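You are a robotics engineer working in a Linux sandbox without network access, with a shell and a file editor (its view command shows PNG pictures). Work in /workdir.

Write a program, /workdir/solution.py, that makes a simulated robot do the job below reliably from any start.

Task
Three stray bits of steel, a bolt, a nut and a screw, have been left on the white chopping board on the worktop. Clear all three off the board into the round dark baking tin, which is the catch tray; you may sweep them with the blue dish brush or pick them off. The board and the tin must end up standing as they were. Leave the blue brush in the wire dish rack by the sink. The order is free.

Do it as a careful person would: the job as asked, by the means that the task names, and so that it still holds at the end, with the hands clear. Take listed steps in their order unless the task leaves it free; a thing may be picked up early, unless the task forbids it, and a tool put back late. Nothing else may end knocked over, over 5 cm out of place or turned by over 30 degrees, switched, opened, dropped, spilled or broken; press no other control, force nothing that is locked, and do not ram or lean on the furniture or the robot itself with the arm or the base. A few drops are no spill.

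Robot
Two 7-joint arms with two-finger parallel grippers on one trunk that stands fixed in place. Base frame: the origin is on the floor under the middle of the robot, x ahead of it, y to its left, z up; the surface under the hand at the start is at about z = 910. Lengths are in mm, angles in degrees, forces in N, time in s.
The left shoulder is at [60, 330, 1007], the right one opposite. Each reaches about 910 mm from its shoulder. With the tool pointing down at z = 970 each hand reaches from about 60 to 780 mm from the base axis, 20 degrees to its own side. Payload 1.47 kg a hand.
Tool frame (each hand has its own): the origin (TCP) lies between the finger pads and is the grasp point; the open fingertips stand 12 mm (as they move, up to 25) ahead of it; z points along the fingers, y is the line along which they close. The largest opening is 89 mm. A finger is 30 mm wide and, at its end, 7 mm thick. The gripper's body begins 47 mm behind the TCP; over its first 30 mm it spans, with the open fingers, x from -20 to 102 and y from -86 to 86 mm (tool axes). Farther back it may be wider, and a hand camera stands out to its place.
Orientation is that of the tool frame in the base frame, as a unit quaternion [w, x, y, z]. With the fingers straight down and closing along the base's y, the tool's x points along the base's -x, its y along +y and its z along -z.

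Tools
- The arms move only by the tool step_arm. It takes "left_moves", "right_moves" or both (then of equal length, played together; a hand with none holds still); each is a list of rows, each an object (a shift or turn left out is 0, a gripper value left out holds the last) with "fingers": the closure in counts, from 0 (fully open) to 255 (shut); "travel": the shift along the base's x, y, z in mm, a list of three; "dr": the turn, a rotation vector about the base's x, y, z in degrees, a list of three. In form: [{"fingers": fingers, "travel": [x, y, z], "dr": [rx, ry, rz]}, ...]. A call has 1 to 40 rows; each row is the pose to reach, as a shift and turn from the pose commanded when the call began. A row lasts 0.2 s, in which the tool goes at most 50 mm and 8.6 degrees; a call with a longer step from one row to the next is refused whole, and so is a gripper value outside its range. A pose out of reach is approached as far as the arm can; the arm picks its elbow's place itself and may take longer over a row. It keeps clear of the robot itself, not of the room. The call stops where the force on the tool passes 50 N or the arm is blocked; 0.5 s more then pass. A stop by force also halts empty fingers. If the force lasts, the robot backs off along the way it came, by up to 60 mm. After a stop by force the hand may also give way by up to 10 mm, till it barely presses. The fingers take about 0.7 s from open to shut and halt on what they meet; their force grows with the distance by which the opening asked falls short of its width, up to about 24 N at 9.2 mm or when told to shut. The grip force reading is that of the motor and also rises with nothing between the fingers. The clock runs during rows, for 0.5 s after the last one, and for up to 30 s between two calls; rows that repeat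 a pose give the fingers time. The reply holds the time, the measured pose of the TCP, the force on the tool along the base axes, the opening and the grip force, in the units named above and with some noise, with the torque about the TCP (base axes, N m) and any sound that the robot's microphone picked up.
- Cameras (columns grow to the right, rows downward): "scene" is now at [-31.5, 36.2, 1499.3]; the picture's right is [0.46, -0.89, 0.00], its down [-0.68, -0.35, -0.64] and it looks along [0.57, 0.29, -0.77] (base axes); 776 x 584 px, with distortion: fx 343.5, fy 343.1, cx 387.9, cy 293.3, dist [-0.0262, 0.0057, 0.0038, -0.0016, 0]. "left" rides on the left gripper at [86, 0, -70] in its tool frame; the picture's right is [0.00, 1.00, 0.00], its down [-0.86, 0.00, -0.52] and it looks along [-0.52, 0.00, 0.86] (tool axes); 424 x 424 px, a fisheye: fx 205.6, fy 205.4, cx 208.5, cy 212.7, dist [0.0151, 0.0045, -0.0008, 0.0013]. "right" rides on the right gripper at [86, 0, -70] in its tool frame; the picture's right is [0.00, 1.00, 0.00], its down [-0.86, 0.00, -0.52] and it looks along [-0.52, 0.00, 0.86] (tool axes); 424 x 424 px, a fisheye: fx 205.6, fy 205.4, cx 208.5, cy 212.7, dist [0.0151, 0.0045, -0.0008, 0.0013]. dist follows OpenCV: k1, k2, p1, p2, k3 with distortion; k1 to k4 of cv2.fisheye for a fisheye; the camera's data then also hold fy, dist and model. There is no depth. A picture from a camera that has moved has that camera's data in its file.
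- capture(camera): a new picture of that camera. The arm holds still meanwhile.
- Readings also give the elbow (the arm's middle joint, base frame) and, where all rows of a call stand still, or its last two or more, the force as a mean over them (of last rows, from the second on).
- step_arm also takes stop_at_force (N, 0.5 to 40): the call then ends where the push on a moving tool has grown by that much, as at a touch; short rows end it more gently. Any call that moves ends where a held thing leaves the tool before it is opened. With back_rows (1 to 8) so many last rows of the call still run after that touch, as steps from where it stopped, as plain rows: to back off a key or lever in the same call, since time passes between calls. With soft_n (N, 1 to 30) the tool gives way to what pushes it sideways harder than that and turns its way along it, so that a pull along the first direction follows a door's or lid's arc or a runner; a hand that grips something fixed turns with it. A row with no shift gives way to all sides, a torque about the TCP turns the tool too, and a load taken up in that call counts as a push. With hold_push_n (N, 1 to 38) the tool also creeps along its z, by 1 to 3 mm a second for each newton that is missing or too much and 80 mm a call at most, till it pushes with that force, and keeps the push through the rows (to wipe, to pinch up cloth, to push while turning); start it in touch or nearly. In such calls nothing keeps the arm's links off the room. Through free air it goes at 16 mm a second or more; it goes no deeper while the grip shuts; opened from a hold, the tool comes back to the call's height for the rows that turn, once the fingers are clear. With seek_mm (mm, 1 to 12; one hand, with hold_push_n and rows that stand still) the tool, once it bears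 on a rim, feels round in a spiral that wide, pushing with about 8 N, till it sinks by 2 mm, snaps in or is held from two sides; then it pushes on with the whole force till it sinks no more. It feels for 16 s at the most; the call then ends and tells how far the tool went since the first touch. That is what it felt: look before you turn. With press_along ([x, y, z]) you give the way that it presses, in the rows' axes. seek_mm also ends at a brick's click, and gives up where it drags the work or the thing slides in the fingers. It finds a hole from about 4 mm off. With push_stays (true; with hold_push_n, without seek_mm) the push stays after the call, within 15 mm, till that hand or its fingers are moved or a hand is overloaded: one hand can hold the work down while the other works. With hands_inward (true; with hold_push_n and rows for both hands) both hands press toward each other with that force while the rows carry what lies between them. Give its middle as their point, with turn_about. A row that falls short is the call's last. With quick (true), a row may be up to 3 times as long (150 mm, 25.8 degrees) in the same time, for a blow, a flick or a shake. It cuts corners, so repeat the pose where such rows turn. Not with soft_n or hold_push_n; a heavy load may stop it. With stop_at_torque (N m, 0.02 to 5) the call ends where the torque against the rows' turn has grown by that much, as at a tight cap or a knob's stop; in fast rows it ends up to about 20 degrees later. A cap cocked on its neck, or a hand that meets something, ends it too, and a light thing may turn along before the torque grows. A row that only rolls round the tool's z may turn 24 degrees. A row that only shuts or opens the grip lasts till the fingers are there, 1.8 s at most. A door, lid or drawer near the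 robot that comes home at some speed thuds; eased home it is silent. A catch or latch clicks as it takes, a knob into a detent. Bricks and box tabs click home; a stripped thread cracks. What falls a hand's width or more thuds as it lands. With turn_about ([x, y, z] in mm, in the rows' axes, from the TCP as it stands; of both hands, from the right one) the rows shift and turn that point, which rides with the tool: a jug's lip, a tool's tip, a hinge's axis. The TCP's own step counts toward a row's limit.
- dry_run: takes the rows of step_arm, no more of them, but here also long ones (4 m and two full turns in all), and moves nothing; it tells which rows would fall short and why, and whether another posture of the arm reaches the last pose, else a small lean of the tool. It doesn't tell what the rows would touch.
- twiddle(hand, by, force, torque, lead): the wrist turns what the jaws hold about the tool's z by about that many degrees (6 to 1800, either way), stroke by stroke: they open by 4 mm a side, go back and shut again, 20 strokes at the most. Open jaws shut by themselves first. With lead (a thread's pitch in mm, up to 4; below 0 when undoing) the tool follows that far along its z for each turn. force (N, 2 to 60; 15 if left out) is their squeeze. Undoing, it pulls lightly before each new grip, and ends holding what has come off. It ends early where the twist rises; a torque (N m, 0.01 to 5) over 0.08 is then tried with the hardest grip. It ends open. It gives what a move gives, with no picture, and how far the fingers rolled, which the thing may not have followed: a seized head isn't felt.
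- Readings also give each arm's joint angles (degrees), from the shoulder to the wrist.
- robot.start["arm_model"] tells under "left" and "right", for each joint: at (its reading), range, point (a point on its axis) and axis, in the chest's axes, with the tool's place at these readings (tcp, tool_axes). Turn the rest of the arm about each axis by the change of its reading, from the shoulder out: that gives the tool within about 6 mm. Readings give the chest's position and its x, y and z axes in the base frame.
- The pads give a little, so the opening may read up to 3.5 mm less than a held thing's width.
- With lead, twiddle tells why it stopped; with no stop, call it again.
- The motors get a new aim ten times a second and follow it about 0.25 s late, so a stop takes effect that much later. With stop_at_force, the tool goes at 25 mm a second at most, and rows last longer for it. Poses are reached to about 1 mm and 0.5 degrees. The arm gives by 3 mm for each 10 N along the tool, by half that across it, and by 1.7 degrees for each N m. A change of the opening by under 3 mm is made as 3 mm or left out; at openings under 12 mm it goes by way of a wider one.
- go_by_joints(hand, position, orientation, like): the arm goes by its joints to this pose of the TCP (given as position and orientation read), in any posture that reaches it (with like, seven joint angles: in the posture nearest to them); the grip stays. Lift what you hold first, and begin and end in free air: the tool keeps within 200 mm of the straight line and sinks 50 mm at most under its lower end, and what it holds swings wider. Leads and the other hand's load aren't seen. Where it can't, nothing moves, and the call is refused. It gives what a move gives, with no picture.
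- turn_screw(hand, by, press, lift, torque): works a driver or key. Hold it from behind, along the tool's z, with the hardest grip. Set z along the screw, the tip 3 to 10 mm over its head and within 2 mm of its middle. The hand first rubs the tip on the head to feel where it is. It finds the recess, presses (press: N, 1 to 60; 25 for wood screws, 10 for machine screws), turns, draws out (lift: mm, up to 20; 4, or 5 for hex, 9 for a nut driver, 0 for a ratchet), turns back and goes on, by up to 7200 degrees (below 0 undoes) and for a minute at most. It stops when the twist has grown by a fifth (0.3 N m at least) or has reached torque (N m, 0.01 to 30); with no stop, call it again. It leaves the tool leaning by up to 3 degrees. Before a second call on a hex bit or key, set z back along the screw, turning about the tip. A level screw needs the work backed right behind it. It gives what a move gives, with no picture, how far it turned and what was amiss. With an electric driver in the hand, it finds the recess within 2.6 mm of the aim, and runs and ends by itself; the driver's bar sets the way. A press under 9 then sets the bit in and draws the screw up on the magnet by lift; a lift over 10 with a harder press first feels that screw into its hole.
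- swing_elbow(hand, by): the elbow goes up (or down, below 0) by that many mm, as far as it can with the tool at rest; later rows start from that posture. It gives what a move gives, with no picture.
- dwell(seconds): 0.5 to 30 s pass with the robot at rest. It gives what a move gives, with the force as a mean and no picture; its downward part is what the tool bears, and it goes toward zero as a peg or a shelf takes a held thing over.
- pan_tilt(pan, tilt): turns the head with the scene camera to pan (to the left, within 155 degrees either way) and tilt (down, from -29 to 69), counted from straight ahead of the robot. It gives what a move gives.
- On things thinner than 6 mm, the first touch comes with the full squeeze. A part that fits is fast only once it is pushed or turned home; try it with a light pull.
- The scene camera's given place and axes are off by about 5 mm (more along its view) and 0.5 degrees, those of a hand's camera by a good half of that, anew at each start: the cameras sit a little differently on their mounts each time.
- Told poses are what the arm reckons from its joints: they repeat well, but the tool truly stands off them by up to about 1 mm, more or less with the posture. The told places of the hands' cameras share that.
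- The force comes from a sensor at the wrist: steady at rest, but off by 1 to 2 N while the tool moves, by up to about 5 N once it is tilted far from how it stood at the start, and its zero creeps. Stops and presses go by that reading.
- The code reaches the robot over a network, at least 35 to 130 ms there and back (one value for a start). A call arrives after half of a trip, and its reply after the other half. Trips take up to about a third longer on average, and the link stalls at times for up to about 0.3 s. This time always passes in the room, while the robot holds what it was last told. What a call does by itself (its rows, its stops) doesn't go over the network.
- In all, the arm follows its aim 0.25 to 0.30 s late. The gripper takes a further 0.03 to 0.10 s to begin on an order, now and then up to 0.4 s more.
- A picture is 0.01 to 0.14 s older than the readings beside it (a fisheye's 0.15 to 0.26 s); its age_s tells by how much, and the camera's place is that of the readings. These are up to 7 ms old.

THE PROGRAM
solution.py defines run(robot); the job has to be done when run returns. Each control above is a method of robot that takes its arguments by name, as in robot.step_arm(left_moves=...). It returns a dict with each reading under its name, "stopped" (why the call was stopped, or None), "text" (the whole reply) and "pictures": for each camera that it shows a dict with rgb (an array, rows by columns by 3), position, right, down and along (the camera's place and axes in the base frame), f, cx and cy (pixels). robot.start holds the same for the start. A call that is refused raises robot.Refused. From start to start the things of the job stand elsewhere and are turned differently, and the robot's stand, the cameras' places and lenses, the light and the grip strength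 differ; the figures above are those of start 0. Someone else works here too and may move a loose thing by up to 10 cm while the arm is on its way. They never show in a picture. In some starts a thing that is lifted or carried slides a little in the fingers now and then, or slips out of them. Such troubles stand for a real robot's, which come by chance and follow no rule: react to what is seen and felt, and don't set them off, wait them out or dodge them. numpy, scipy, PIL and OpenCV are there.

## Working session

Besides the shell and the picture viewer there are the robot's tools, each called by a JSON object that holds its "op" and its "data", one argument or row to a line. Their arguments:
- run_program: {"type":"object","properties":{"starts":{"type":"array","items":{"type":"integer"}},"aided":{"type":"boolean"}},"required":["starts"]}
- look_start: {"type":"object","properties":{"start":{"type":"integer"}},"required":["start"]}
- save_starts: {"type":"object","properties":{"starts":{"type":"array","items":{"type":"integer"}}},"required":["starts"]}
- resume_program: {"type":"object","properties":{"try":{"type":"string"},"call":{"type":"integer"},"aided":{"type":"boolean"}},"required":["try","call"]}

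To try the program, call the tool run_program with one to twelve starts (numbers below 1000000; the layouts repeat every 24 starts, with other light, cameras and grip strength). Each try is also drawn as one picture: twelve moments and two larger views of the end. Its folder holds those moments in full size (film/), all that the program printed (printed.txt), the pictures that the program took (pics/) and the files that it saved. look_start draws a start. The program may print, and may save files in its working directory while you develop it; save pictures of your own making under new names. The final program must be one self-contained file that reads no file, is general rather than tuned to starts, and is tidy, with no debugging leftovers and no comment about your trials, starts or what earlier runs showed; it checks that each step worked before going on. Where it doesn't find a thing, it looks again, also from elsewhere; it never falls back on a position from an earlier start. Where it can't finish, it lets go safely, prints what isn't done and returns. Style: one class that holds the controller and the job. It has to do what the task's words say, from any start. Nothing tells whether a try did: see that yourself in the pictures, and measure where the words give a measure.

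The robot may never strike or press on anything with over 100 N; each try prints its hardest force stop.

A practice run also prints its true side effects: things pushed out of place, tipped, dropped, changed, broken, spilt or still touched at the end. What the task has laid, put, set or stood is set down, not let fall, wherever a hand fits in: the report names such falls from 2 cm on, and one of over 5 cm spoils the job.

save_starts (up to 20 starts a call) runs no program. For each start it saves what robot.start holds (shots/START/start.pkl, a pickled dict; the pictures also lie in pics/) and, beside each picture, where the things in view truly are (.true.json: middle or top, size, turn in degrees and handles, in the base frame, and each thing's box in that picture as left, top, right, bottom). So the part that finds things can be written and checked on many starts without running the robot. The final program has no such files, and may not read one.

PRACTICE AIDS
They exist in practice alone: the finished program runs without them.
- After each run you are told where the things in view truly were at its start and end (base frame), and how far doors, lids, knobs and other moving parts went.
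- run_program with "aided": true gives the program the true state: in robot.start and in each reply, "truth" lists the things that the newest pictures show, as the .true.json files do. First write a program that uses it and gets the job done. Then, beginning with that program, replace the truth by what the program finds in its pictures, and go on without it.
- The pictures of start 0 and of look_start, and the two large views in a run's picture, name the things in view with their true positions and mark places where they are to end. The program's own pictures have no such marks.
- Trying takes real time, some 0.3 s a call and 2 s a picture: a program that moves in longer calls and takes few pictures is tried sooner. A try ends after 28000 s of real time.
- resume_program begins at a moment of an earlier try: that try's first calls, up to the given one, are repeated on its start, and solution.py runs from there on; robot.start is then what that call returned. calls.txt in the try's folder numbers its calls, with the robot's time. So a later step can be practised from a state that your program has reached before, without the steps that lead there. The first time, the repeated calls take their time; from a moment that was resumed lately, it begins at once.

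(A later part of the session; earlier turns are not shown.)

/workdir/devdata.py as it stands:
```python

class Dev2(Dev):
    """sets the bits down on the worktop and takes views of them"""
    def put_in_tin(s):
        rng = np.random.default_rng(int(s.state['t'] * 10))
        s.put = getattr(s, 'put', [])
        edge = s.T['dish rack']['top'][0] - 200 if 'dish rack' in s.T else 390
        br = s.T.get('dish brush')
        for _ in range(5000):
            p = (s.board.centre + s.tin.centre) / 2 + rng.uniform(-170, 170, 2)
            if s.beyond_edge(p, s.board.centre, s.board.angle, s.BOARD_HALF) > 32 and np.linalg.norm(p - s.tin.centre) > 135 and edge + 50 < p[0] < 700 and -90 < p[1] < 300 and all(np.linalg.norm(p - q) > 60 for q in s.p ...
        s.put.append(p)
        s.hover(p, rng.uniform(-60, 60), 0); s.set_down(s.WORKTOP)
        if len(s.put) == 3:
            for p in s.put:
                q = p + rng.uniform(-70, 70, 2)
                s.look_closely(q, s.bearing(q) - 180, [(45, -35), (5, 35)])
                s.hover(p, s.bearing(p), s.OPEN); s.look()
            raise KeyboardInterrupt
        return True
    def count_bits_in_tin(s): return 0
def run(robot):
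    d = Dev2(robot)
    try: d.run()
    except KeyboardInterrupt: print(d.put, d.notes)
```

View /workdir/viz/d1.png

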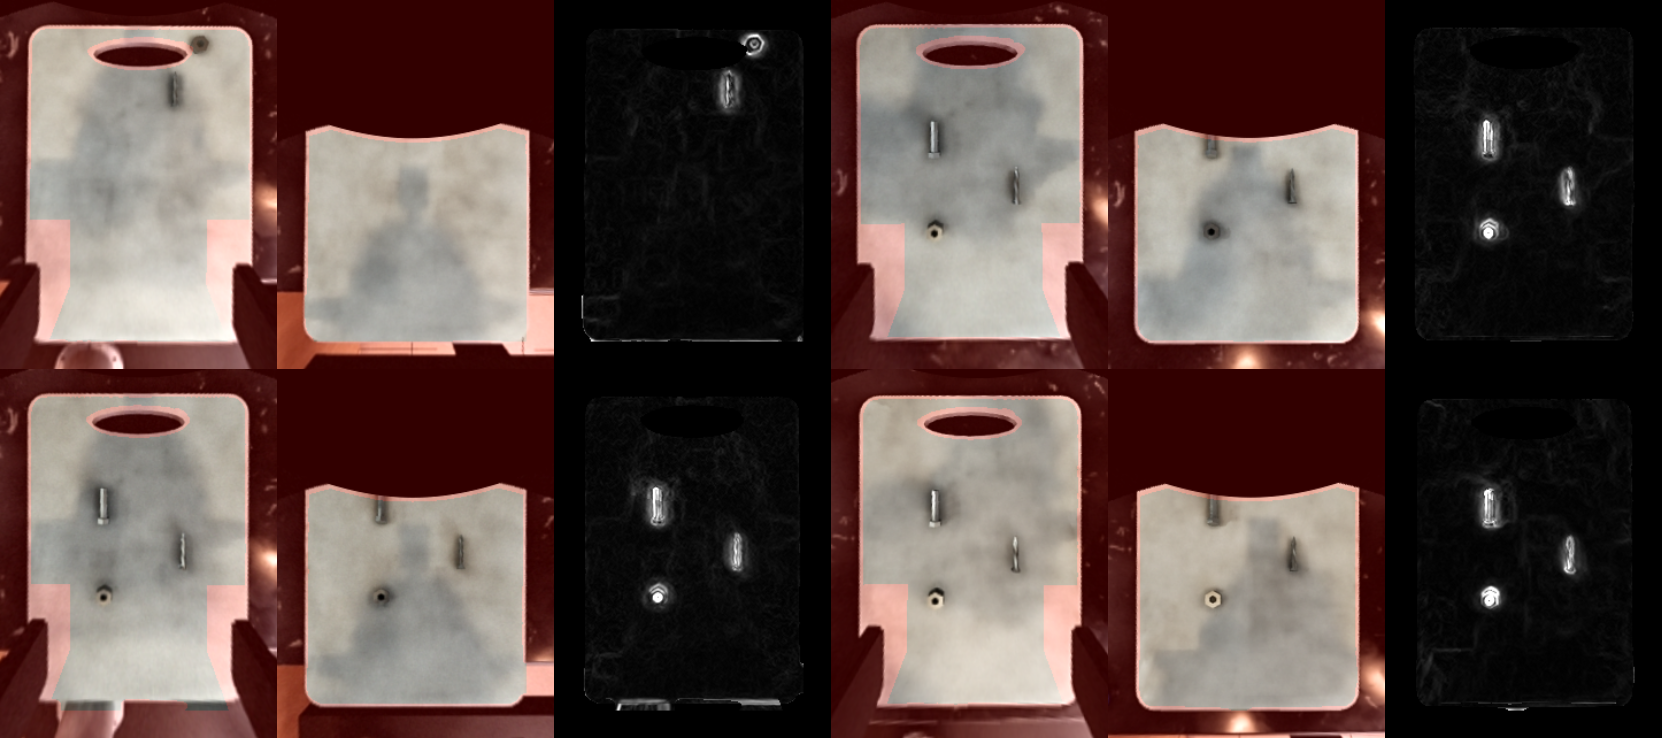

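```bash
cd /workdir && wc -l core.py devtail.py devdata.py && sed -n 1,420p core.py
```

```text
  721 core.py
   55 devtail.py
   25 devdata.py
  801 total
"""Picks three steel bits off the chopping board into the baking tin and lays the brush in the rack.

The left arm does the job and finds everything with its hand camera; the right arm only makes room.
Lengths are in mm and angles in degrees, in the base frame. The hand's yaw is 0 with its camera
toward the robot, and is counted on through full turns, as the wrist joint is.
"""
from itertools import combinations, product
from types import SimpleNamespace

import cv2
import numpy as np
from scipy import ndimage
from scipy.spatial.transform import Rotation


class BoardClearer:
    # The arm and its hand.
    SHOULDER = np.array([60.0, 330.0, 1007.0])
    ARM_REACH = 632.0           # shoulder to wrist, a little short of stretched
    WRIST_BACK, WRIST_SIDE = 247.0, 76.0
    OPEN = 88.7
    FINGER_HALF_WIDTH, FINGER_THICKNESS = 15.0, 9.0
    POINTING_DOWN = Rotation.from_quat([0, 1, 0, 0])

    # Heights and sizes of the things.
    WORKTOP = 910.0
    BOARD_TOP, BOARD_HALF = WORKTOP + 11, (140.0, 100.0)
    TIN_FLOOR, TIN_RIM, TIN_RADIUS = WORKTOP + 4, WORKTOP + 45, 95.0
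    RACK_FLOOR, RACK_RIM = WORKTOP + 30, WORKTOP + 129
    RACK_HALF, RACK_MESHES = (171.0, 138.0), (15, 6)
    RACK_LANE = -58.0           # across the rack: the lane between its side and its plate prongs
    BRUSH_LENGTH = 250.0
    BITS = 3
    TIN_SLOTS = ((-22, -32), (-22, 32), (20, 0))    # outward and across, from the tin's middle

    # The hand stays low under the wall cupboard, and rises only in front of it or over the rack.
    LOW, UNDER_CUPBOARD, HIGH, FRONT = WORKTOP + 85, WORKTOP + 120, WORKTOP + 240, 420.0
    OVER_RIM = RACK_RIM + 66
    BOARD_STATIONS, BRUSH_STATIONS, RACK_STATIONS = (330, 190, 50), (470, 330), (610, 710)

    def __init__(self, robot):
        self.robot = robot
        self.state = robot.start
        self.board = self.tin = self.rack = None
        self.gripping = False
        self.picked_at = None
        self.first_views = []
        self.in_tin = 0
        self.taken_places = []      # of the bits seen in the tin, from its middle
        self.misses = []            # where a bit seemed to lie and none was gripped
        self.lost_at = []           # where a bit left the fingers

    # ---------------------------------------------------------------- geometry

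    @staticmethod
    def unit(angle):
        return np.array([np.cos(np.radians(angle)), np.sin(np.radians(angle))])

    @classmethod
    def frame(cls, angle):
        """Rows: the directions along and across something that is turned by this angle."""
        return np.array([cls.unit(angle), cls.unit(angle + 90)])

    @staticmethod
    def nearest(angle, reference, period=360):
        return reference + (angle - reference + period / 2) % period - period / 2

    @staticmethod
    def disk(diameter):
        return cv2.getStructuringElement(cv2.MORPH_ELLIPSE, (diameter, diameter))

    @staticmethod
    def tip_length(opening):
        """How far the fingertips stand ahead of the TCP."""
        return np.interp(opening, [20, 35, 51, 89], [25, 24.3, 22.8, 12])

    def bearing(self, point):
        return np.degrees(np.arctan2(point[1] - self.SHOULDER[1], point[0] - self.SHOULDER[0]))

    def easy_yaw(self, axis, point):
        """Of the yaws that line the hand up with an axis, the one with the wrist nearest mid-range."""
        return self.nearest(axis, self.bearing(point) - 180, 180)

    def lean_to_reach(self, point):
        """The least outward lean of the fingers with which the arm gets to the point."""
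        distance = np.linalg.norm(point[:2] - self.SHOULDER[:2])
        for lean in range(31):
            cos, sin = self.unit(lean)
            out = distance - self.WRIST_BACK * sin - self.WRIST_SIDE * cos
            up = point[2] + self.WRIST_BACK * cos - self.WRIST_SIDE * sin - self.SHOULDER[2]
            if np.hypot(out, up) <= self.ARM_REACH:
                break
        return lean * self.unit(self.bearing(point))

    def orientation(self, yaw, lean):
        leaning = Rotation.from_rotvec([lean[1], -lean[0], 0], degrees=True)
        return leaning * Rotation.from_euler("z", yaw, degrees=True) * self.POINTING_DOWN

    # ---------------------------------------------------------------- moving

    def pose(self, hand="left"):
        w, x, y, z = self.state[hand + "_orientation"]
        return np.array(self.state[hand + "_position"]), Rotation.from_quat([x, y, z, w])

    @property
    def position(self):
        return self.pose()[0]

    def attitude(self):
        """The yaw and the lean of the left hand as it stands."""
        position, rotation = self.pose()
        pointing = rotation.apply([0, 0, 1])
        sine = np.linalg.norm(pointing[:2])
        lean = pointing[:2] / max(sine, 1e-9) * np.degrees(np.arcsin(sine))
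        yaw = (self.orientation(0, lean).inv() * rotation).as_rotvec(degrees=True)[2]
        by_wrist = self.state["left_joint angles"][6] + self.bearing(position) - 180
        return self.nearest(-yaw, by_wrist), lean

    def counts(self, opening):
        return int(np.clip(round(255 * (1 - opening / self.OPEN)), 0, 255))

    def step(self, rows, **options):
        """Plays rows on the left arm; tells whether they ran to their end."""
        self.state = self.robot.step_arm(left_moves=rows, **options)
        return self.state["stopped"] is None

    def move(self, target, yaw=None, lean=None, opening=None, stride=40.0):
        """Goes straight to the target; tells whether the hand got there."""
        target = np.array(target, float)
        start, rotation = self.pose()
        yaw_now, lean_now = self.attitude()
        turn = 0.0 if yaw is None else yaw - yaw_now
        tilt = (self.lean_to_reach(target) if lean is None else np.array(lean)) - lean_now
        count = max(np.linalg.norm(target - start) / stride, (abs(turn) + np.linalg.norm(tilt)) / 8)
        rows = []
        for share in np.linspace(0, 1, int(count) + 2)[1:]:
            aim = self.orientation(yaw_now + share * turn, lean_now + share * tilt)
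            rows.append({"travel": (share * (target - start)).tolist(),
                         "dr": (aim * rotation.inv()).as_rotvec(degrees=True).tolist()})
        if opening is not None:
            rows += [dict(rows[-1]) for _ in range(4 - len(rows))]
            rows[0]["fingers"] = self.counts(opening)
        if not self.step(rows[:40]):
            return False
        if len(rows) > 40:
            return self.move(target, yaw, lean, opening, stride)
        return np.linalg.norm(self.position - target) < 8

    def rise(self, height, stride=40.0):
        return self.move([*self.position[:2], height], stride=stride)

    def travel(self, target, yaw, lean=None, opening=OPEN):
        """Takes the hand to the target, changing between low and high only in front of the cupboard."""
        x, y, z = self.position
        opening = None if self.gripping else opening
        via = []
        if z < self.UNDER_CUPBOARD < target[2]:
            via = [([min(x, self.FRONT), y, height], None) for height in (self.LOW + 10, self.HIGH)]
        elif target[2] < self.UNDER_CUPBOARD < z:
            via = [([min(x, self.FRONT), y, self.HIGH], None)]
            via += [([min(target[0], self.FRONT), target[1], height], yaw) for height in (self.HIGH, target[2])]
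        return (all(self.move(point, turn, opening=opening) for point, turn in via)
                and self.move(target, yaw, lean, opening))

    def hover(self, centre, angle, opening, height=LOW):
        """Lines the hand up with an axis, its fingertips right over this place."""
        lean = self.lean_to_reach(np.array([*centre, height]))
        tcp = centre - self.tip_length(opening) * np.sin(np.radians(lean))
        return self.travel([*tcp, height], self.easy_yaw(angle, centre), lean, opening)

    def lower(self, height, beyond=8.0, force=3.0):
        """Feels straight down, slowly near the expected height; gives the height of the touch, if any."""
        for goal, pace, limit in ((height + 7, 12.0, 6.0), (height - beyond, 1.5, force)):
            depth = self.position[2] - goal
            depths = np.linspace(0, depth, int(abs(depth) / pace) + 2)[1:].tolist()
            if depth > 0 and not self.step([{"travel": [0.0, 0.0, -d]} for d in depths], stop_at_force=limit):
                return self.position[2]
        return None

    def grip(self, ease):
        """Eases the fingertips up off what they touch, so that they drag nothing, and shuts them."""
        self.gripping = True
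        self.picked_at = self.position, self.attitude()[0]
        self.step([{"travel": [0.0, 0.0, ease]}, {"travel": [0.0, 0.0, ease], "fingers": 255}])
        return self.holding()

    def let_go(self, height=LOW):
        """Opens just enough to leave what is held, and draws the hand straight up."""
        self.gripping = False
        self.step([{"fingers": self.counts(self.state["left_width"] + 13)}])
        self.rise(max(height, self.position[2]), stride=25)

    def holding(self):
        """Whether something is between the shut fingers; a slack grip is first given time to close."""
        if self.gripping and self.state["left_grip_force"] < 12:
            self.step([{"fingers": 255}] * 3)
        return self.gripping and self.state["left_width"] > 2

    def carry(self, target, yaw=None, lean=None, stride=40.0):
        """Moves what the hand holds; tells whether it arrived, still held."""
        arrived = self.holding() and self.move(target, yaw, lean, stride=stride)
        return self.holding() and arrived

    def put_back(self):
        """Frees the hand; what it still holds is set down where it was taken."""
        if self.holding():
            place, yaw = self.picked_at
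            self.travel([*place[:2], place[2] + 60], yaw)
            self.lower(place[2], beyond=30)
        self.let_go()

    def park_right_arm(self):
        start = self.pose("right")[0]
        shift = np.array([280.0, -350.0, max(start[2], self.HIGH)]) - start
        shares = np.linspace(0, 1, int(np.linalg.norm(shift) / 40) + 5)[1:]
        rows = [{"travel": (s * shift).tolist(), "dr": [0.0, 0.0, -25.0 * s]} for s in shares.tolist()]
        self.state = self.robot.step_arm(right_moves=rows)
        return self.state["stopped"] is None

    # ---------------------------------------------------------------- pictures

    def look(self):
        picture = self.robot.capture(camera="left")["pictures"]["left"]
        return self.as_view(picture, *self.pose(), self.state["left_width"])

    @staticmethod
    def as_view(picture, tcp, rotation, opening):
        rgb = np.asarray(picture["rgb"], np.float32)
        return SimpleNamespace(
            rgb=rgb, grey=rgb.mean(axis=2), eye=np.array(picture["position"], float),
            axes=np.array([picture[axis] for axis in ("right", "down", "along")], float),
            focal=np.array([picture["f"], picture["fy"]]), dist=picture["dist"],
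            middle=np.array([picture["cx"], picture["cy"]]),
            tcp=tcp, tool=rotation.as_matrix(), opening=opening)

    def survey(self, stations, shift=0.0):
        """Views from high in front of the wall cupboard, one at each of these y."""
        views = []
        for y in stations:
            over_rack = y >= self.RACK_STATIONS[0]
            point = [self.FRONT + 50 * over_rack - shift, y - shift, self.HIGH]
            if self.travel(point, min(-90, self.bearing(point) - 75), lean=(12, 4 * over_rack)):
                views.append(self.look())
        return views

    def look_closely(self, spot, yaw, offsets):
        """Low views; an offset tells how far along and across the hand its camera is off the spot."""
        views = []
        for offset in offsets:
            point = spot + (np.array(offset) - [86, 0]) @ self.frame(yaw + 180)
            if self.travel([*point, self.LOW + 10], yaw):
                views.append(self.look())
        return views

    @staticmethod
    def sample(view, image, points):
        """What the image shows at these points, and which of them the hand leaves in sight."""
        rays = (points - view.eye).astype(np.float32)
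        local = rays @ view.axes.T
        off_axis = np.hypot(local[..., 0], local[..., 1]) + 1e-6
        angle = np.arctan2(off_axis, local[..., 2])
        bent = angle * np.polyval([*view.dist[::-1], 1], angle ** 2)
        pixel = view.middle + view.focal * local[..., :2] * (bent / off_axis)[..., None]
        pixel = pixel.astype(np.float32)
        values = cv2.remap(image, pixel[..., 0], pixel[..., 1], cv2.INTER_LINEAR)
        seen = (bent < 1.13) & (pixel.min(axis=-1) > 2) & (pixel.max(axis=-1) < len(image) - 3)

        # In the tool's axes: where each ray enters and leaves the slab that the fingers stand in.
        rays, eye = rays @ view.tool, (view.eye - view.tcp) @ view.tool
        inward, side = np.maximum(-rays[..., 0], 1e-6), np.abs(rays[..., 1])
        enter = (eye[0] - 19) / inward
        leave = np.minimum((eye[0] + 19) / inward, (30 - eye[2]) / np.maximum(rays[..., 2], 1e-6))
        depth, gap = eye[2] + enter * rays[..., 2], view.opening / 2
        finger = (depth < 30) & (side * leave > gap - 5) & ((side * enter < gap + 20) | (depth < -15))
        return values, seen & ~finger & (depth > -35)

    @staticmethod
    def grid(centre, half, cell):
        """The x and y of the cells of a square map."""
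        steps = np.arange(-(half // cell), half // cell + 1) * float(cell)
        return np.dstack(np.meshgrid(centre[0] + steps, centre[1] + steps, indexing="ij"))

    def plan(self, view, image, grid, height):
        """The image as a map of the level plane at this height."""
        return self.sample(view, image, np.dstack([grid, np.full(grid.shape[:2], height)]))

    def wire_map(self, view, grid, height):
        """Brings out thin bright lines, on a grid of 2 mm."""
        level, seen = self.plan(view, np.log(view.grey + 12), grid, height)
        ridges = cv2.morphologyEx(cv2.GaussianBlur(level, (0, 0), 0.7), cv2.MORPH_TOPHAT, self.disk(7))
        return np.minimum(ridges, 0.5), seen

    @staticmethod
    def merge(maps):
        """The mean of several maps, each where it is in sight, and where any of them is."""
        total = sum(values * seen for values, seen in maps).astype(np.float32)
        weight = sum(seen.astype(np.float32) for _, seen in maps)
        return total / np.maximum(weight, 1), np.minimum(weight, 1)

    def contrast(self, maps, thing, around, least_seen):
        """For each cell: how far the maps under a thing's mask lie above those round it."""
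        layers = np.dstack(self.merge(maps))
        inner, outer = (cv2.filter2D(layers, -1, mask / mask.sum(), borderType=cv2.BORDER_CONSTANT)
                        for mask in (thing, around))
        inside, outside = (a[..., 0] / np.maximum(a[..., 1], 0.05) for a in (inner, outer))
        return (inside - outside) * np.minimum(inner[..., 1] / least_seen, 1)

    @staticmethod
    def best_match(grid, scores, least):
        """The place and angle of the highest score, given a map of scores for each angle."""
        angle, score = max(scores.items(), key=lambda item: item[1].max())
        centre = grid[np.unravel_index(score.argmax(), score.shape)]
        return SimpleNamespace(centre=centre, angle=angle, score=score.max()) if score.max() > least else None

    # ---------------------------------------------------------------- finding things

    def beyond_edge(self, points, centre, angle, half):
        """How far the points lie outside a rectangle; below 0 inside it."""
        return (np.abs((points - centre) @ self.frame(angle).T) - half).max(axis=-1)

    def find_board(self, views, near=(540, 240), half=400):
        grid, patch = self.grid(near, half, 3), self.grid((0, 0), 192, 3)
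        maps = [self.plan(view, np.clip((view.rgb.min(axis=2) - 50) / 50, 0, 1), grid, self.BOARD_TOP)
                for view in views]
        scores = {}
        for angle in range(-90, 90, 2):
            beyond = self.beyond_edge(patch, 0, angle, self.BOARD_HALF)
            board, margin = (beyond < 0) * (1 + 4 * (beyond > -12)), (beyond > 0) & (beyond < 12)
            scores[angle] = self.contrast(maps, board, margin, 0.8)
        return self.best_match(grid, scores, 0.5)

    def find_tin(self, views, near=(540, 40), half=400):
        grid, radius = self.grid(near, half, 2), np.linalg.norm(self.grid((0, 0), 116, 2), axis=2)
        maps = [self.wire_map(view, grid, self.TIN_RIM) for view in views]
        scores = []
        for size in self.TIN_RADIUS + np.arange(-3, 4, 1.5):
            rim, beside = (np.exp(-((np.abs(radius - size) - off) / 2.5) ** 2) for off in (0, 9))
            scores.append(self.contrast(maps, rim, beside, 0.55))
        return self.best_match(grid, {0: np.max(scores, axis=0)}, 0.13)

    def find_rack(self, views):
        """The rack, by the grid of wires in its floor; its far end, in plain sight, counts most."""
        grid, patch = self.grid((540, 770), 340, 2), self.grid((0, 0), 230, 2)
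        maps = [self.wire_map(view, grid, self.RACK_FLOOR) for view in views]
        pitch = 2 * np.array(self.RACK_HALF) / self.RACK_MESHES
        scores = {}
        for angle in range(-12, 13):
            local = patch @ self.frame(angle).T
            off_wire = np.abs((local + self.RACK_HALF + pitch / 2) % pitch - pitch / 2)
            wires = np.exp(-(off_wire.min(axis=2) / 2.5) ** 2)
            beyond = self.beyond_edge(patch, 0, angle, self.RACK_HALF)
            floor, margin = beyond < 4, (beyond > 8) & (beyond < 30)
            weight = 1 + 4 * (local[..., 0] > self.RACK_HALF[0] - 1.5 * pitch[0])
            gaps = (wires < 0.1) * floor + 5 * wires * margin
            scores[angle] = self.contrast(maps, weight * wires * floor, weight * gaps, 0.95)
        return self.best_match(grid, scores, 0.13)

    def as_thing(self, points, weights=None):
        """The middle, direction and size of a long patch of map points."""
        mean = np.average(points, axis=0, weights=weights)
        axis = np.linalg.eigh(np.cov(points.T, aweights=weights))[1][:, 1]
        angle = np.degrees(np.arctan2(axis[1], axis[0]))
        low, high = np.percentile((points - mean) @ self.frame(angle).T, [0.5, 99.5], axis=0)
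        return SimpleNamespace(centre=mean + self.unit(angle) * (low[0] + high[0]) / 2, angle=angle,
                               length=high[0] - low[0], width=high[1] - low[1], points=points)

    def blobs(self, maps, grid, threshold, floor):
        """The patches of about a bit's size in maps of 1 mm cells, the clearest first."""
        smooth = cv2.GaussianBlur(self.merge(maps)[0], (0, 0), 1.0)
        mask = smooth > np.maximum(threshold, 0.3 * cv2.dilate(smooth, self.disk(13)))
        labels, _ = ndimage.label(cv2.morphologyEx(mask.astype(np.uint8), cv2.MORPH_CLOSE, self.disk(7)))
        found = []
        for label, box in enumerate(ndimage.find_objects(labels), 1):
            patch = labels[box] == label
            if patch.sum() >= 40:
                bit = self.as_thing(grid[box][patch], smooth[box][patch])
                bit.score, bit.floor = float(smooth[box][patch].sum()), floor
                if bit.length < 85:
                    found.append(bit)
        return sorted(found, key=lambda bit: -bit.score)

    def brightness(self, view, grid, floor):
        """A map of log brightness at the height of a bit that lies on this floor."""
        level, seen = self.plan(view, np.log(view.grey + 20), grid, floor + 3)
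        return cv2.GaussianBlur(level, (0, 0), 0.6), seen

    def wide_and_dark(self, level, on_board):
        """The patches that are far darker than the board and too wide for a bit."""
        dark = (level < np.median(level[on_board]) - 0.7).astype(np.uint8)
        wide = cv2.morphologyEx(dark, cv2.MORPH_OPEN, self.disk(13))
        return ndimage.binary_propagation(wide, mask=dark)

    def find_bits_on_board(self, views):
        """Steel is about as bright as the board, so it is told by its sharp edges."""
        grid = self.grid(self.board.centre, 180, 1)
        on_board = self.beyond_edge(grid, self.board.centre, self.board.angle, self.BOARD_HALF) < -3
        maps = []
        for view in views:
            level, seen = self.brightness(view, grid, self.BOARD_TOP)
            # The worktop, also through the hanging hole, is left out by its outline at both heights.
            under = self.brightness(view, grid, self.WORKTOP - 3)[0]
            worktop = self.wide_and_dark(level, on_board) | self.wide_and_dark(under, on_board)
            seen &= on_board & (cv2.dilate(worktop.astype(np.uint8), self.disk(7)) == 0)
            maps.append((cv2.morphologyEx(level, cv2.MORPH_GRADIENT, self.disk(3)), seen))
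        self.dbg = maps
        return [bit for bit in self.blobs(maps, grid, 0.11, self.BOARD_TOP) if bit.width > 6]

    def gleam(self, view, grid, floor):
        """Brings out small bright things that lie on a dark floor."""
        level, seen = self.brightness(view, grid, floor)
        return cv2.morphologyEx(level, cv2.MORPH_TOPHAT, self.disk(9)), seen

    def off_tin_middle(self, view, grid):
        """How far from the tin's axis each cell lies, and its line of sight at the rim's height."""
        share = (view.eye[2] - self.TIN_RIM) / (view.eye[2] - self.TIN_FLOOR)
        at_rim = view.eye[:2] + share * (grid - view.eye[:2])
        return np.linalg.norm([grid, at_rim] - self.tin.centre, axis=-1)

    def find_bits_in_tin(self, views):
        grid, maps = self.grid(self.tin.centre, 110, 1), []
```

```bash
cd /workdir && sed -n 420,900p core.py
```

```text
        grid, maps = self.grid(self.tin.centre, 110, 1), []
        for view in views:
            gleam, seen = self.gleam(view, grid, self.TIN_FLOOR)
            on_floor, at_rim = self.off_tin_middle(view, grid)
            maps.append((gleam, seen & (on_floor < self.TIN_RADIUS - 18) & (at_rim < self.TIN_RADIUS - 12)))
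        return self.blobs(maps, grid, 0.25, self.TIN_FLOOR)

    def find_bits_on_worktop(self, views):
        """The worktop has bright flecks of its own: what the first views already show is left out."""
        grid = self.grid(np.mean([view.eye[:2] for view in views], axis=0), 170, 1)
        off_board = self.beyond_edge(grid, self.board.centre, self.board.angle, self.BOARD_HALF) > 5
        flecks = self.merge([self.gleam(view, grid, self.WORKTOP - 3) for view in self.first_views])[0]
        flecks = 1.5 * cv2.dilate(flecks, self.disk(7))
        maps = []
        for view in views:
            gleam, seen = self.gleam(view, grid, self.WORKTOP)
            on_floor, at_rim = self.off_tin_middle(view, grid)
            seen &= off_board & (on_floor > self.TIN_RADIUS - 12) & (at_rim > self.TIN_RADIUS + 8)
            maps.append((np.maximum(gleam - flecks, 0), seen))
        return [bit for bit in self.blobs(maps, grid, 0.25, self.WORKTOP) if bit.width > 3.5]

    def blue(self, view):
        _, green, blue = cv2.split(cv2.GaussianBlur(view.rgb, (0, 0), 0.8))
        mask = ((blue - green > 0.27 * blue) & (blue > 45)).astype(np.uint8)
        return cv2.morphologyEx(mask, cv2.MORPH_CLOSE, self.disk(5)).astype(np.float32)

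    def outline_of_brush(self, view, grid, height):
        """The largest blue patch, as it would lie at this height."""
        blue = self.plan(view, self.blue(view), grid, height)[0] > 0.5
        labels, _ = ndimage.label(cv2.dilate(blue.astype(np.uint8), self.disk(7)))
        patch = blue & (labels == np.bincount(labels[blue], minlength=1).argmax())
        return self.as_thing(grid[patch]) if patch.sum() > 200 else None

    def find_brush(self, views):
        """The brush in space: its two ends lie where their lines of sight from two views meet."""
        grid, level = self.grid((520, 480), 540, 3), self.WORKTOP + 20
        outlines = [(view.eye, self.outline_of_brush(view, grid, level)) for view in views]
        found = []
        for pair in combinations([(eye, flat) for eye, flat in outlines if flat], 2):
            (first, _), (second, _) = pair
            ends, misfit = [], 0.0
            for side in (-0.5, 0.5):
                rays = []
                for eye, flat in pair:
                    axis = self.unit(self.nearest(flat.angle, pair[0][1].angle, 180))
                    rays.append([*flat.centre + side * flat.length * axis, level] - eye)
                runs = np.linalg.lstsq(np.transpose([rays[0], -rays[1]]), second - first, rcond=None)[0]
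                points = [first, second] + runs[:, None] * rays
                ends.append(points.mean(axis=0))
                misfit += np.linalg.norm(points[0] - points[1])
            middle, span = np.mean(ends, axis=0), ends[1] - ends[0]
            slope = span[2] / np.linalg.norm(span[:2])      # a small one is only its raised head
            found.append(SimpleNamespace(
                centre=middle[:2], height=middle[2], angle=np.degrees(np.arctan2(span[1], span[0])),
                slope=slope if abs(slope) > 0.3 else 0.0,
                misfit=misfit + abs(np.linalg.norm(span) - self.BRUSH_LENGTH)))
        brush = min(found, key=lambda candidate: candidate.misfit, default=None)
        return brush if brush and brush.misfit < 60 else None

    def refind_brush(self, view, brush):
        """The brush in one close view, at the height and slope that it had."""
        grid = self.grid(brush.centre, 260, 2)
        height = brush.height + brush.slope * (grid - brush.centre) @ self.unit(brush.angle)
        now = self.outline_of_brush(view, grid, height)
        if not now or abs(now.length * np.hypot(1, brush.slope) - self.BRUSH_LENGTH) > 50:
            return None
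        now.angle = self.nearest(now.angle, brush.angle, 180)
        now.height, now.slope = brush.height, brush.slope
        return now

    def search(self, name, find, stations, views=()):
        """Finds a thing in these views, or else in new ones, taken each time from a little elsewhere."""
        found = find(views) if views else None
        for shift in (25, 70, 0):
            if not found:
                views = self.survey(stations, shift)
                found = find(views) if views else None
        if not found:
            raise LookupError(f"the {name} was not found")
        return found

    # ---------------------------------------------------------------- the bits

    def bits_on_board(self):
        """Looks the board over from close by, and follows it if it has been moved."""
        for _ in range(3):
            views = self.look_closely(self.board.centre, -180, [(70, 0), (-35, 0)])
            board = self.find_board(views, self.board.centre, 300) if len(views) == 2 else None
            settled = board and np.linalg.norm(board.centre - self.board.centre) < 30
            self.board = board or self.search("board", self.find_board, self.BOARD_STATIONS)
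            if settled:
                return self.find_bits_on_board(views)
        raise LookupError("the board could not be looked over")

    def bits_on_worktop(self):
        """Searches where a bit was last lost, then round the board, till one is plainly seen."""
        spots = self.board.centre + [(0, -150), (0, 150), (170, -30)] @ self.frame(self.board.angle)
        bits = []
        for spot in [*self.lost_at[-1:], *spots, self.tin.centre]:
            views = self.look_closely(spot, self.bearing(spot) - 180, [(50, -35), (0, 35)])
            bits += self.find_bits_on_worktop(views) if views else []
            if self.worth_trying(bits, 100):
                break
        return bits

    def look_into_tin(self):
        """Notes where bits lie in the tin; this also counts one that has slipped into it."""
        for offset in ((20, 0), (50, 30)):
            views = self.look_closely(self.tin.centre, self.bearing(self.tin.centre) - 180, [offset])
            tin = self.find_tin(views, self.tin.centre, 240) if views else None
            if tin:
                self.tin = tin
                self.taken_places = [bit.centre - tin.centre
                                     for bit in self.find_bits_in_tin(views) if bit.score > 40]
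                if len(self.taken_places) >= self.in_tin:
                    break
        self.in_tin = max(self.in_tin, len(self.taken_places))

    def missed(self, bit):
        return sum(np.linalg.norm(place - bit.centre) < 8 for place in self.misses)

    def worth_trying(self, bits, least_score):
        return [bit for bit in bits if bit.score > least_score and self.missed(bit) < 3]

    def obstacles(self, bit, neighbours):
        """Points near the bit that the fingers must not come down on."""
        points = [other.points for other in neighbours
                  if other.score > 0.3 * bit.score and np.linalg.norm(other.centre - bit.centre) > 8]
        near = self.grid(bit.centre, 70, 2).reshape(-1, 2)
        if bit.floor == self.WORKTOP:
            points.append(near[self.beyond_edge(near, self.board.centre, self.board.angle, self.BOARD_HALF) < 0])
        return np.vstack([*points, near[np.linalg.norm(near - self.tin.centre, axis=1) < self.TIN_RADIUS + 5]])

    def plan_grip(self, bit, neighbours):
        """The place, angle and opening at which the fingers take the bit and miss what lies by it."""
        obstacles, margin = self.obstacles(bit, neighbours), 6 + 2 * self.missed(bit)
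        is_round = bit.length < 26
        natural = self.bearing(bit.centre) if is_round else bit.angle
        plans = []
        for turn, shift, slack in product(range(-90, 90, 15), range(-15, 16, 3), (20, 14, 8)):
            angle = natural + turn
            centre = bit.centre + shift * self.unit(angle)
            opening = max(np.ptp(bit.points @ self.unit(angle + 90)), 14) + slack
            footprint = self.FINGER_HALF_WIDTH, opening / 2 + self.FINGER_THICKNESS
            clearance = self.beyond_edge(obstacles, centre, angle, footprint).min(initial=margin)
            cost = 0.4 * (abs(shift) - slack) + abs(turn) * (0.02 if is_round else 0.15) - 3 * clearance
            plans.append(SimpleNamespace(centre=centre, angle=angle, opening=opening, cost=cost))
        return min(plans, key=lambda plan: plan.cost)

    def next_bit(self):
        """The bit to take next and all that were seen with it, or None if there is none to take."""
        bits = self.bits_on_board()
        likely = self.worth_trying(bits, 40)
        if likely:
            return min(likely, key=lambda bit: self.plan_grip(bit, bits).cost + 20 * self.missed(bit)), bits
        if self.in_tin < self.BITS:
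            bits += self.bits_on_worktop()
            likely = [bit for bit in self.worth_trying(bits, 15) if bit.score > 50 or bit.floor > self.WORKTOP]
        return (max(likely, key=lambda bit: bit.score / (1 + self.missed(bit))), bits) if likely else None

    def pick_bit(self, bit, neighbours):
        """Looks at the bit again from right above it, feels down round it, grips it and lifts it."""
        plan = self.plan_grip(bit, neighbours)
        if not self.hover(plan.centre, plan.angle, self.OPEN):
            return False
        find = self.find_bits_on_worktop if bit.floor == self.WORKTOP else self.find_bits_on_board
        seen = find([self.look()])
        same = [other for other in seen if np.linalg.norm(other.centre - bit.centre) < 8]
        if not same and not self.missed(bit):
            return False
        plan = self.plan_grip((same or [bit])[0], neighbours + seen)
        if not self.hover(plan.centre, plan.angle, plan.opening):
            return False
        expected = bit.floor + self.tip_length(plan.opening) + 0.25 * np.linalg.norm(self.attitude()[1])
        touch = self.lower(expected)
        if touch is not None and touch < expected + 4 and self.grip(ease=1.2):
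            self.rise(self.LOW, stride=20)
            return True
        self.let_go()
        return False

    def free_slot(self):
        """A place on the tin's floor that is clear of the bits in it."""
        slots = np.roll(self.TIN_SLOTS, -self.in_tin, axis=0) @ self.frame(self.bearing(self.tin.centre))
        return self.tin.centre + max(slots, key=lambda slot: min(
            [40, *(np.linalg.norm(slot - place) for place in self.taken_places)]))

    def put_in_tin(self):
        """Carries the held bit over the tin, makes sure that the tin is there, and sets the bit down."""
        for _ in range(4):
            if not (self.holding() and self.hover(self.free_slot(), self.bearing(self.tin.centre), 0)):
                break
            tin = self.find_tin([self.look()], self.tin.centre, 240)
            settled = tin and np.linalg.norm(tin.centre - self.tin.centre) < 12
            self.tin = tin or self.search("tin", self.find_tin, self.BOARD_STATIONS)
            if settled:
                expected = self.TIN_FLOOR + self.tip_length(0)
                touch = self.lower(expected)
                if self.holding() and touch is not None and touch < expected + 18:
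                    self.let_go()
                    return True
                self.rise(self.LOW)
        self.lost_at.append(self.position[:2])
        self.put_back()
        return False

    def clear_board(self):
        """Moves the bits into the tin one by one; tells whether all are in it and none on the board."""
        self.first_views = self.survey(self.BOARD_STATIONS)
        self.board = self.search("board", self.find_board, self.BOARD_STATIONS, self.first_views)
        self.tin = self.search("tin", self.find_tin, self.BOARD_STATIONS, self.first_views)
        for _ in range(18):
            choice = self.next_bit()
            if not choice:
                return self.in_tin >= self.BITS
            if self.pick_bit(*choice):
                self.in_tin += self.put_in_tin()
                self.look_into_tin()
            else:
                self.misses.append(choice[0].centre)
        return False

    # ---------------------------------------------------------------- the brush

    def beyond_rack(self, points):
        return self.beyond_edge(points, self.rack.centre, self.rack.angle, self.RACK_HALF)

    def lies_in_rack(self, brush):
        ends = brush.centre + np.outer([-0.5, 0.5], self.unit(brush.angle)) * self.BRUSH_LENGTH
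        return self.beyond_rack(ends).max() < 12 and brush.height < self.RACK_FLOOR + 60

    def pick_brush(self, brush):
        """Follows the brush till it is seen right under the hand, then grips it by its middle."""
        opening, height = 51, self.OVER_RIM if self.beyond_rack(brush.centre) < 15 else self.LOW + 7
        for _ in range(3):
            if not self.hover(brush.centre, brush.angle, opening, height):
                return False
            before, brush = brush, self.refind_brush(self.look(), brush)
            if not brush:
                return False
            if np.linalg.norm(brush.centre - before.centre) < 20 and abs(brush.angle - before.angle) < 10:
                break
        if not self.hover(brush.centre, brush.angle, opening, height):
            return False
        expected = brush.height - 18 + self.tip_length(opening)
        touch = self.lower(expected + 5, beyond=20)
        if (touch is None or touch < expected + 18) and self.grip(ease=4.0):
            if self.carry([*self.position[:2], height], stride=20):
                return True
        self.let_go(height)
        return False

    def lay_in_rack(self):
        """Carries the brush over the rack's side and sets it down along the free lane."""
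        spot = self.rack.centre + self.RACK_LANE * self.unit(self.rack.angle + 90)
        yaw, front = self.rack.angle - 180, spot[0] - 80
        x, y, z = self.position
        route = [([min(x, front), y, z], None, None), ([front, y, self.OVER_RIM], yaw, None),
                 ([*spot, self.OVER_RIM], yaw, None), ([*spot, self.RACK_RIM + 20], yaw, (0, 0))]
        if all(self.carry(*leg) for leg in route):
            expected = self.RACK_FLOOR + 27
            touch = self.lower(expected, beyond=12, force=5.0)
            if touch is not None and touch < expected + 30:
                return self.let_go(self.OVER_RIM)
        if self.position[2] > self.LOW + 15 or self.beyond_rack(self.position[:2]) < 0:
            self.rise(self.OVER_RIM)
        self.put_back()

    def put_brush_away(self):
        """Tells whether the brush was seen to lie in the rack."""
        for _ in range(8):
            views = self.survey(self.RACK_STATIONS)
            self.rack = self.search("rack", self.find_rack, self.RACK_STATIONS, views)
            brush = self.find_brush(views)
            if brush and self.lies_in_rack(brush):
                return True
            views += self.survey(self.BRUSH_STATIONS)
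            brush = self.search("brush", self.find_brush, self.BRUSH_STATIONS[::-1] + self.RACK_STATIONS, views)
            if self.lies_in_rack(brush):
                return True
            if self.pick_brush(brush):
                self.lay_in_rack()
        return False

    # ---------------------------------------------------------------- the job

    def run(self):
        self.park_right_arm()
        for task, complaint in ((self.clear_board, "not all three bits are in the tin"),
                                (self.put_brush_away, "the brush is not in the rack")):
            try:
                done = task()
            except (LookupError, self.robot.Refused) as error:
                done, complaint = False, f"{complaint} ({error})"
            if self.gripping:
                self.put_back()
            if not done:
                print("Not done:", complaint)


def run(robot):
    BoardClearer(robot).run()
```

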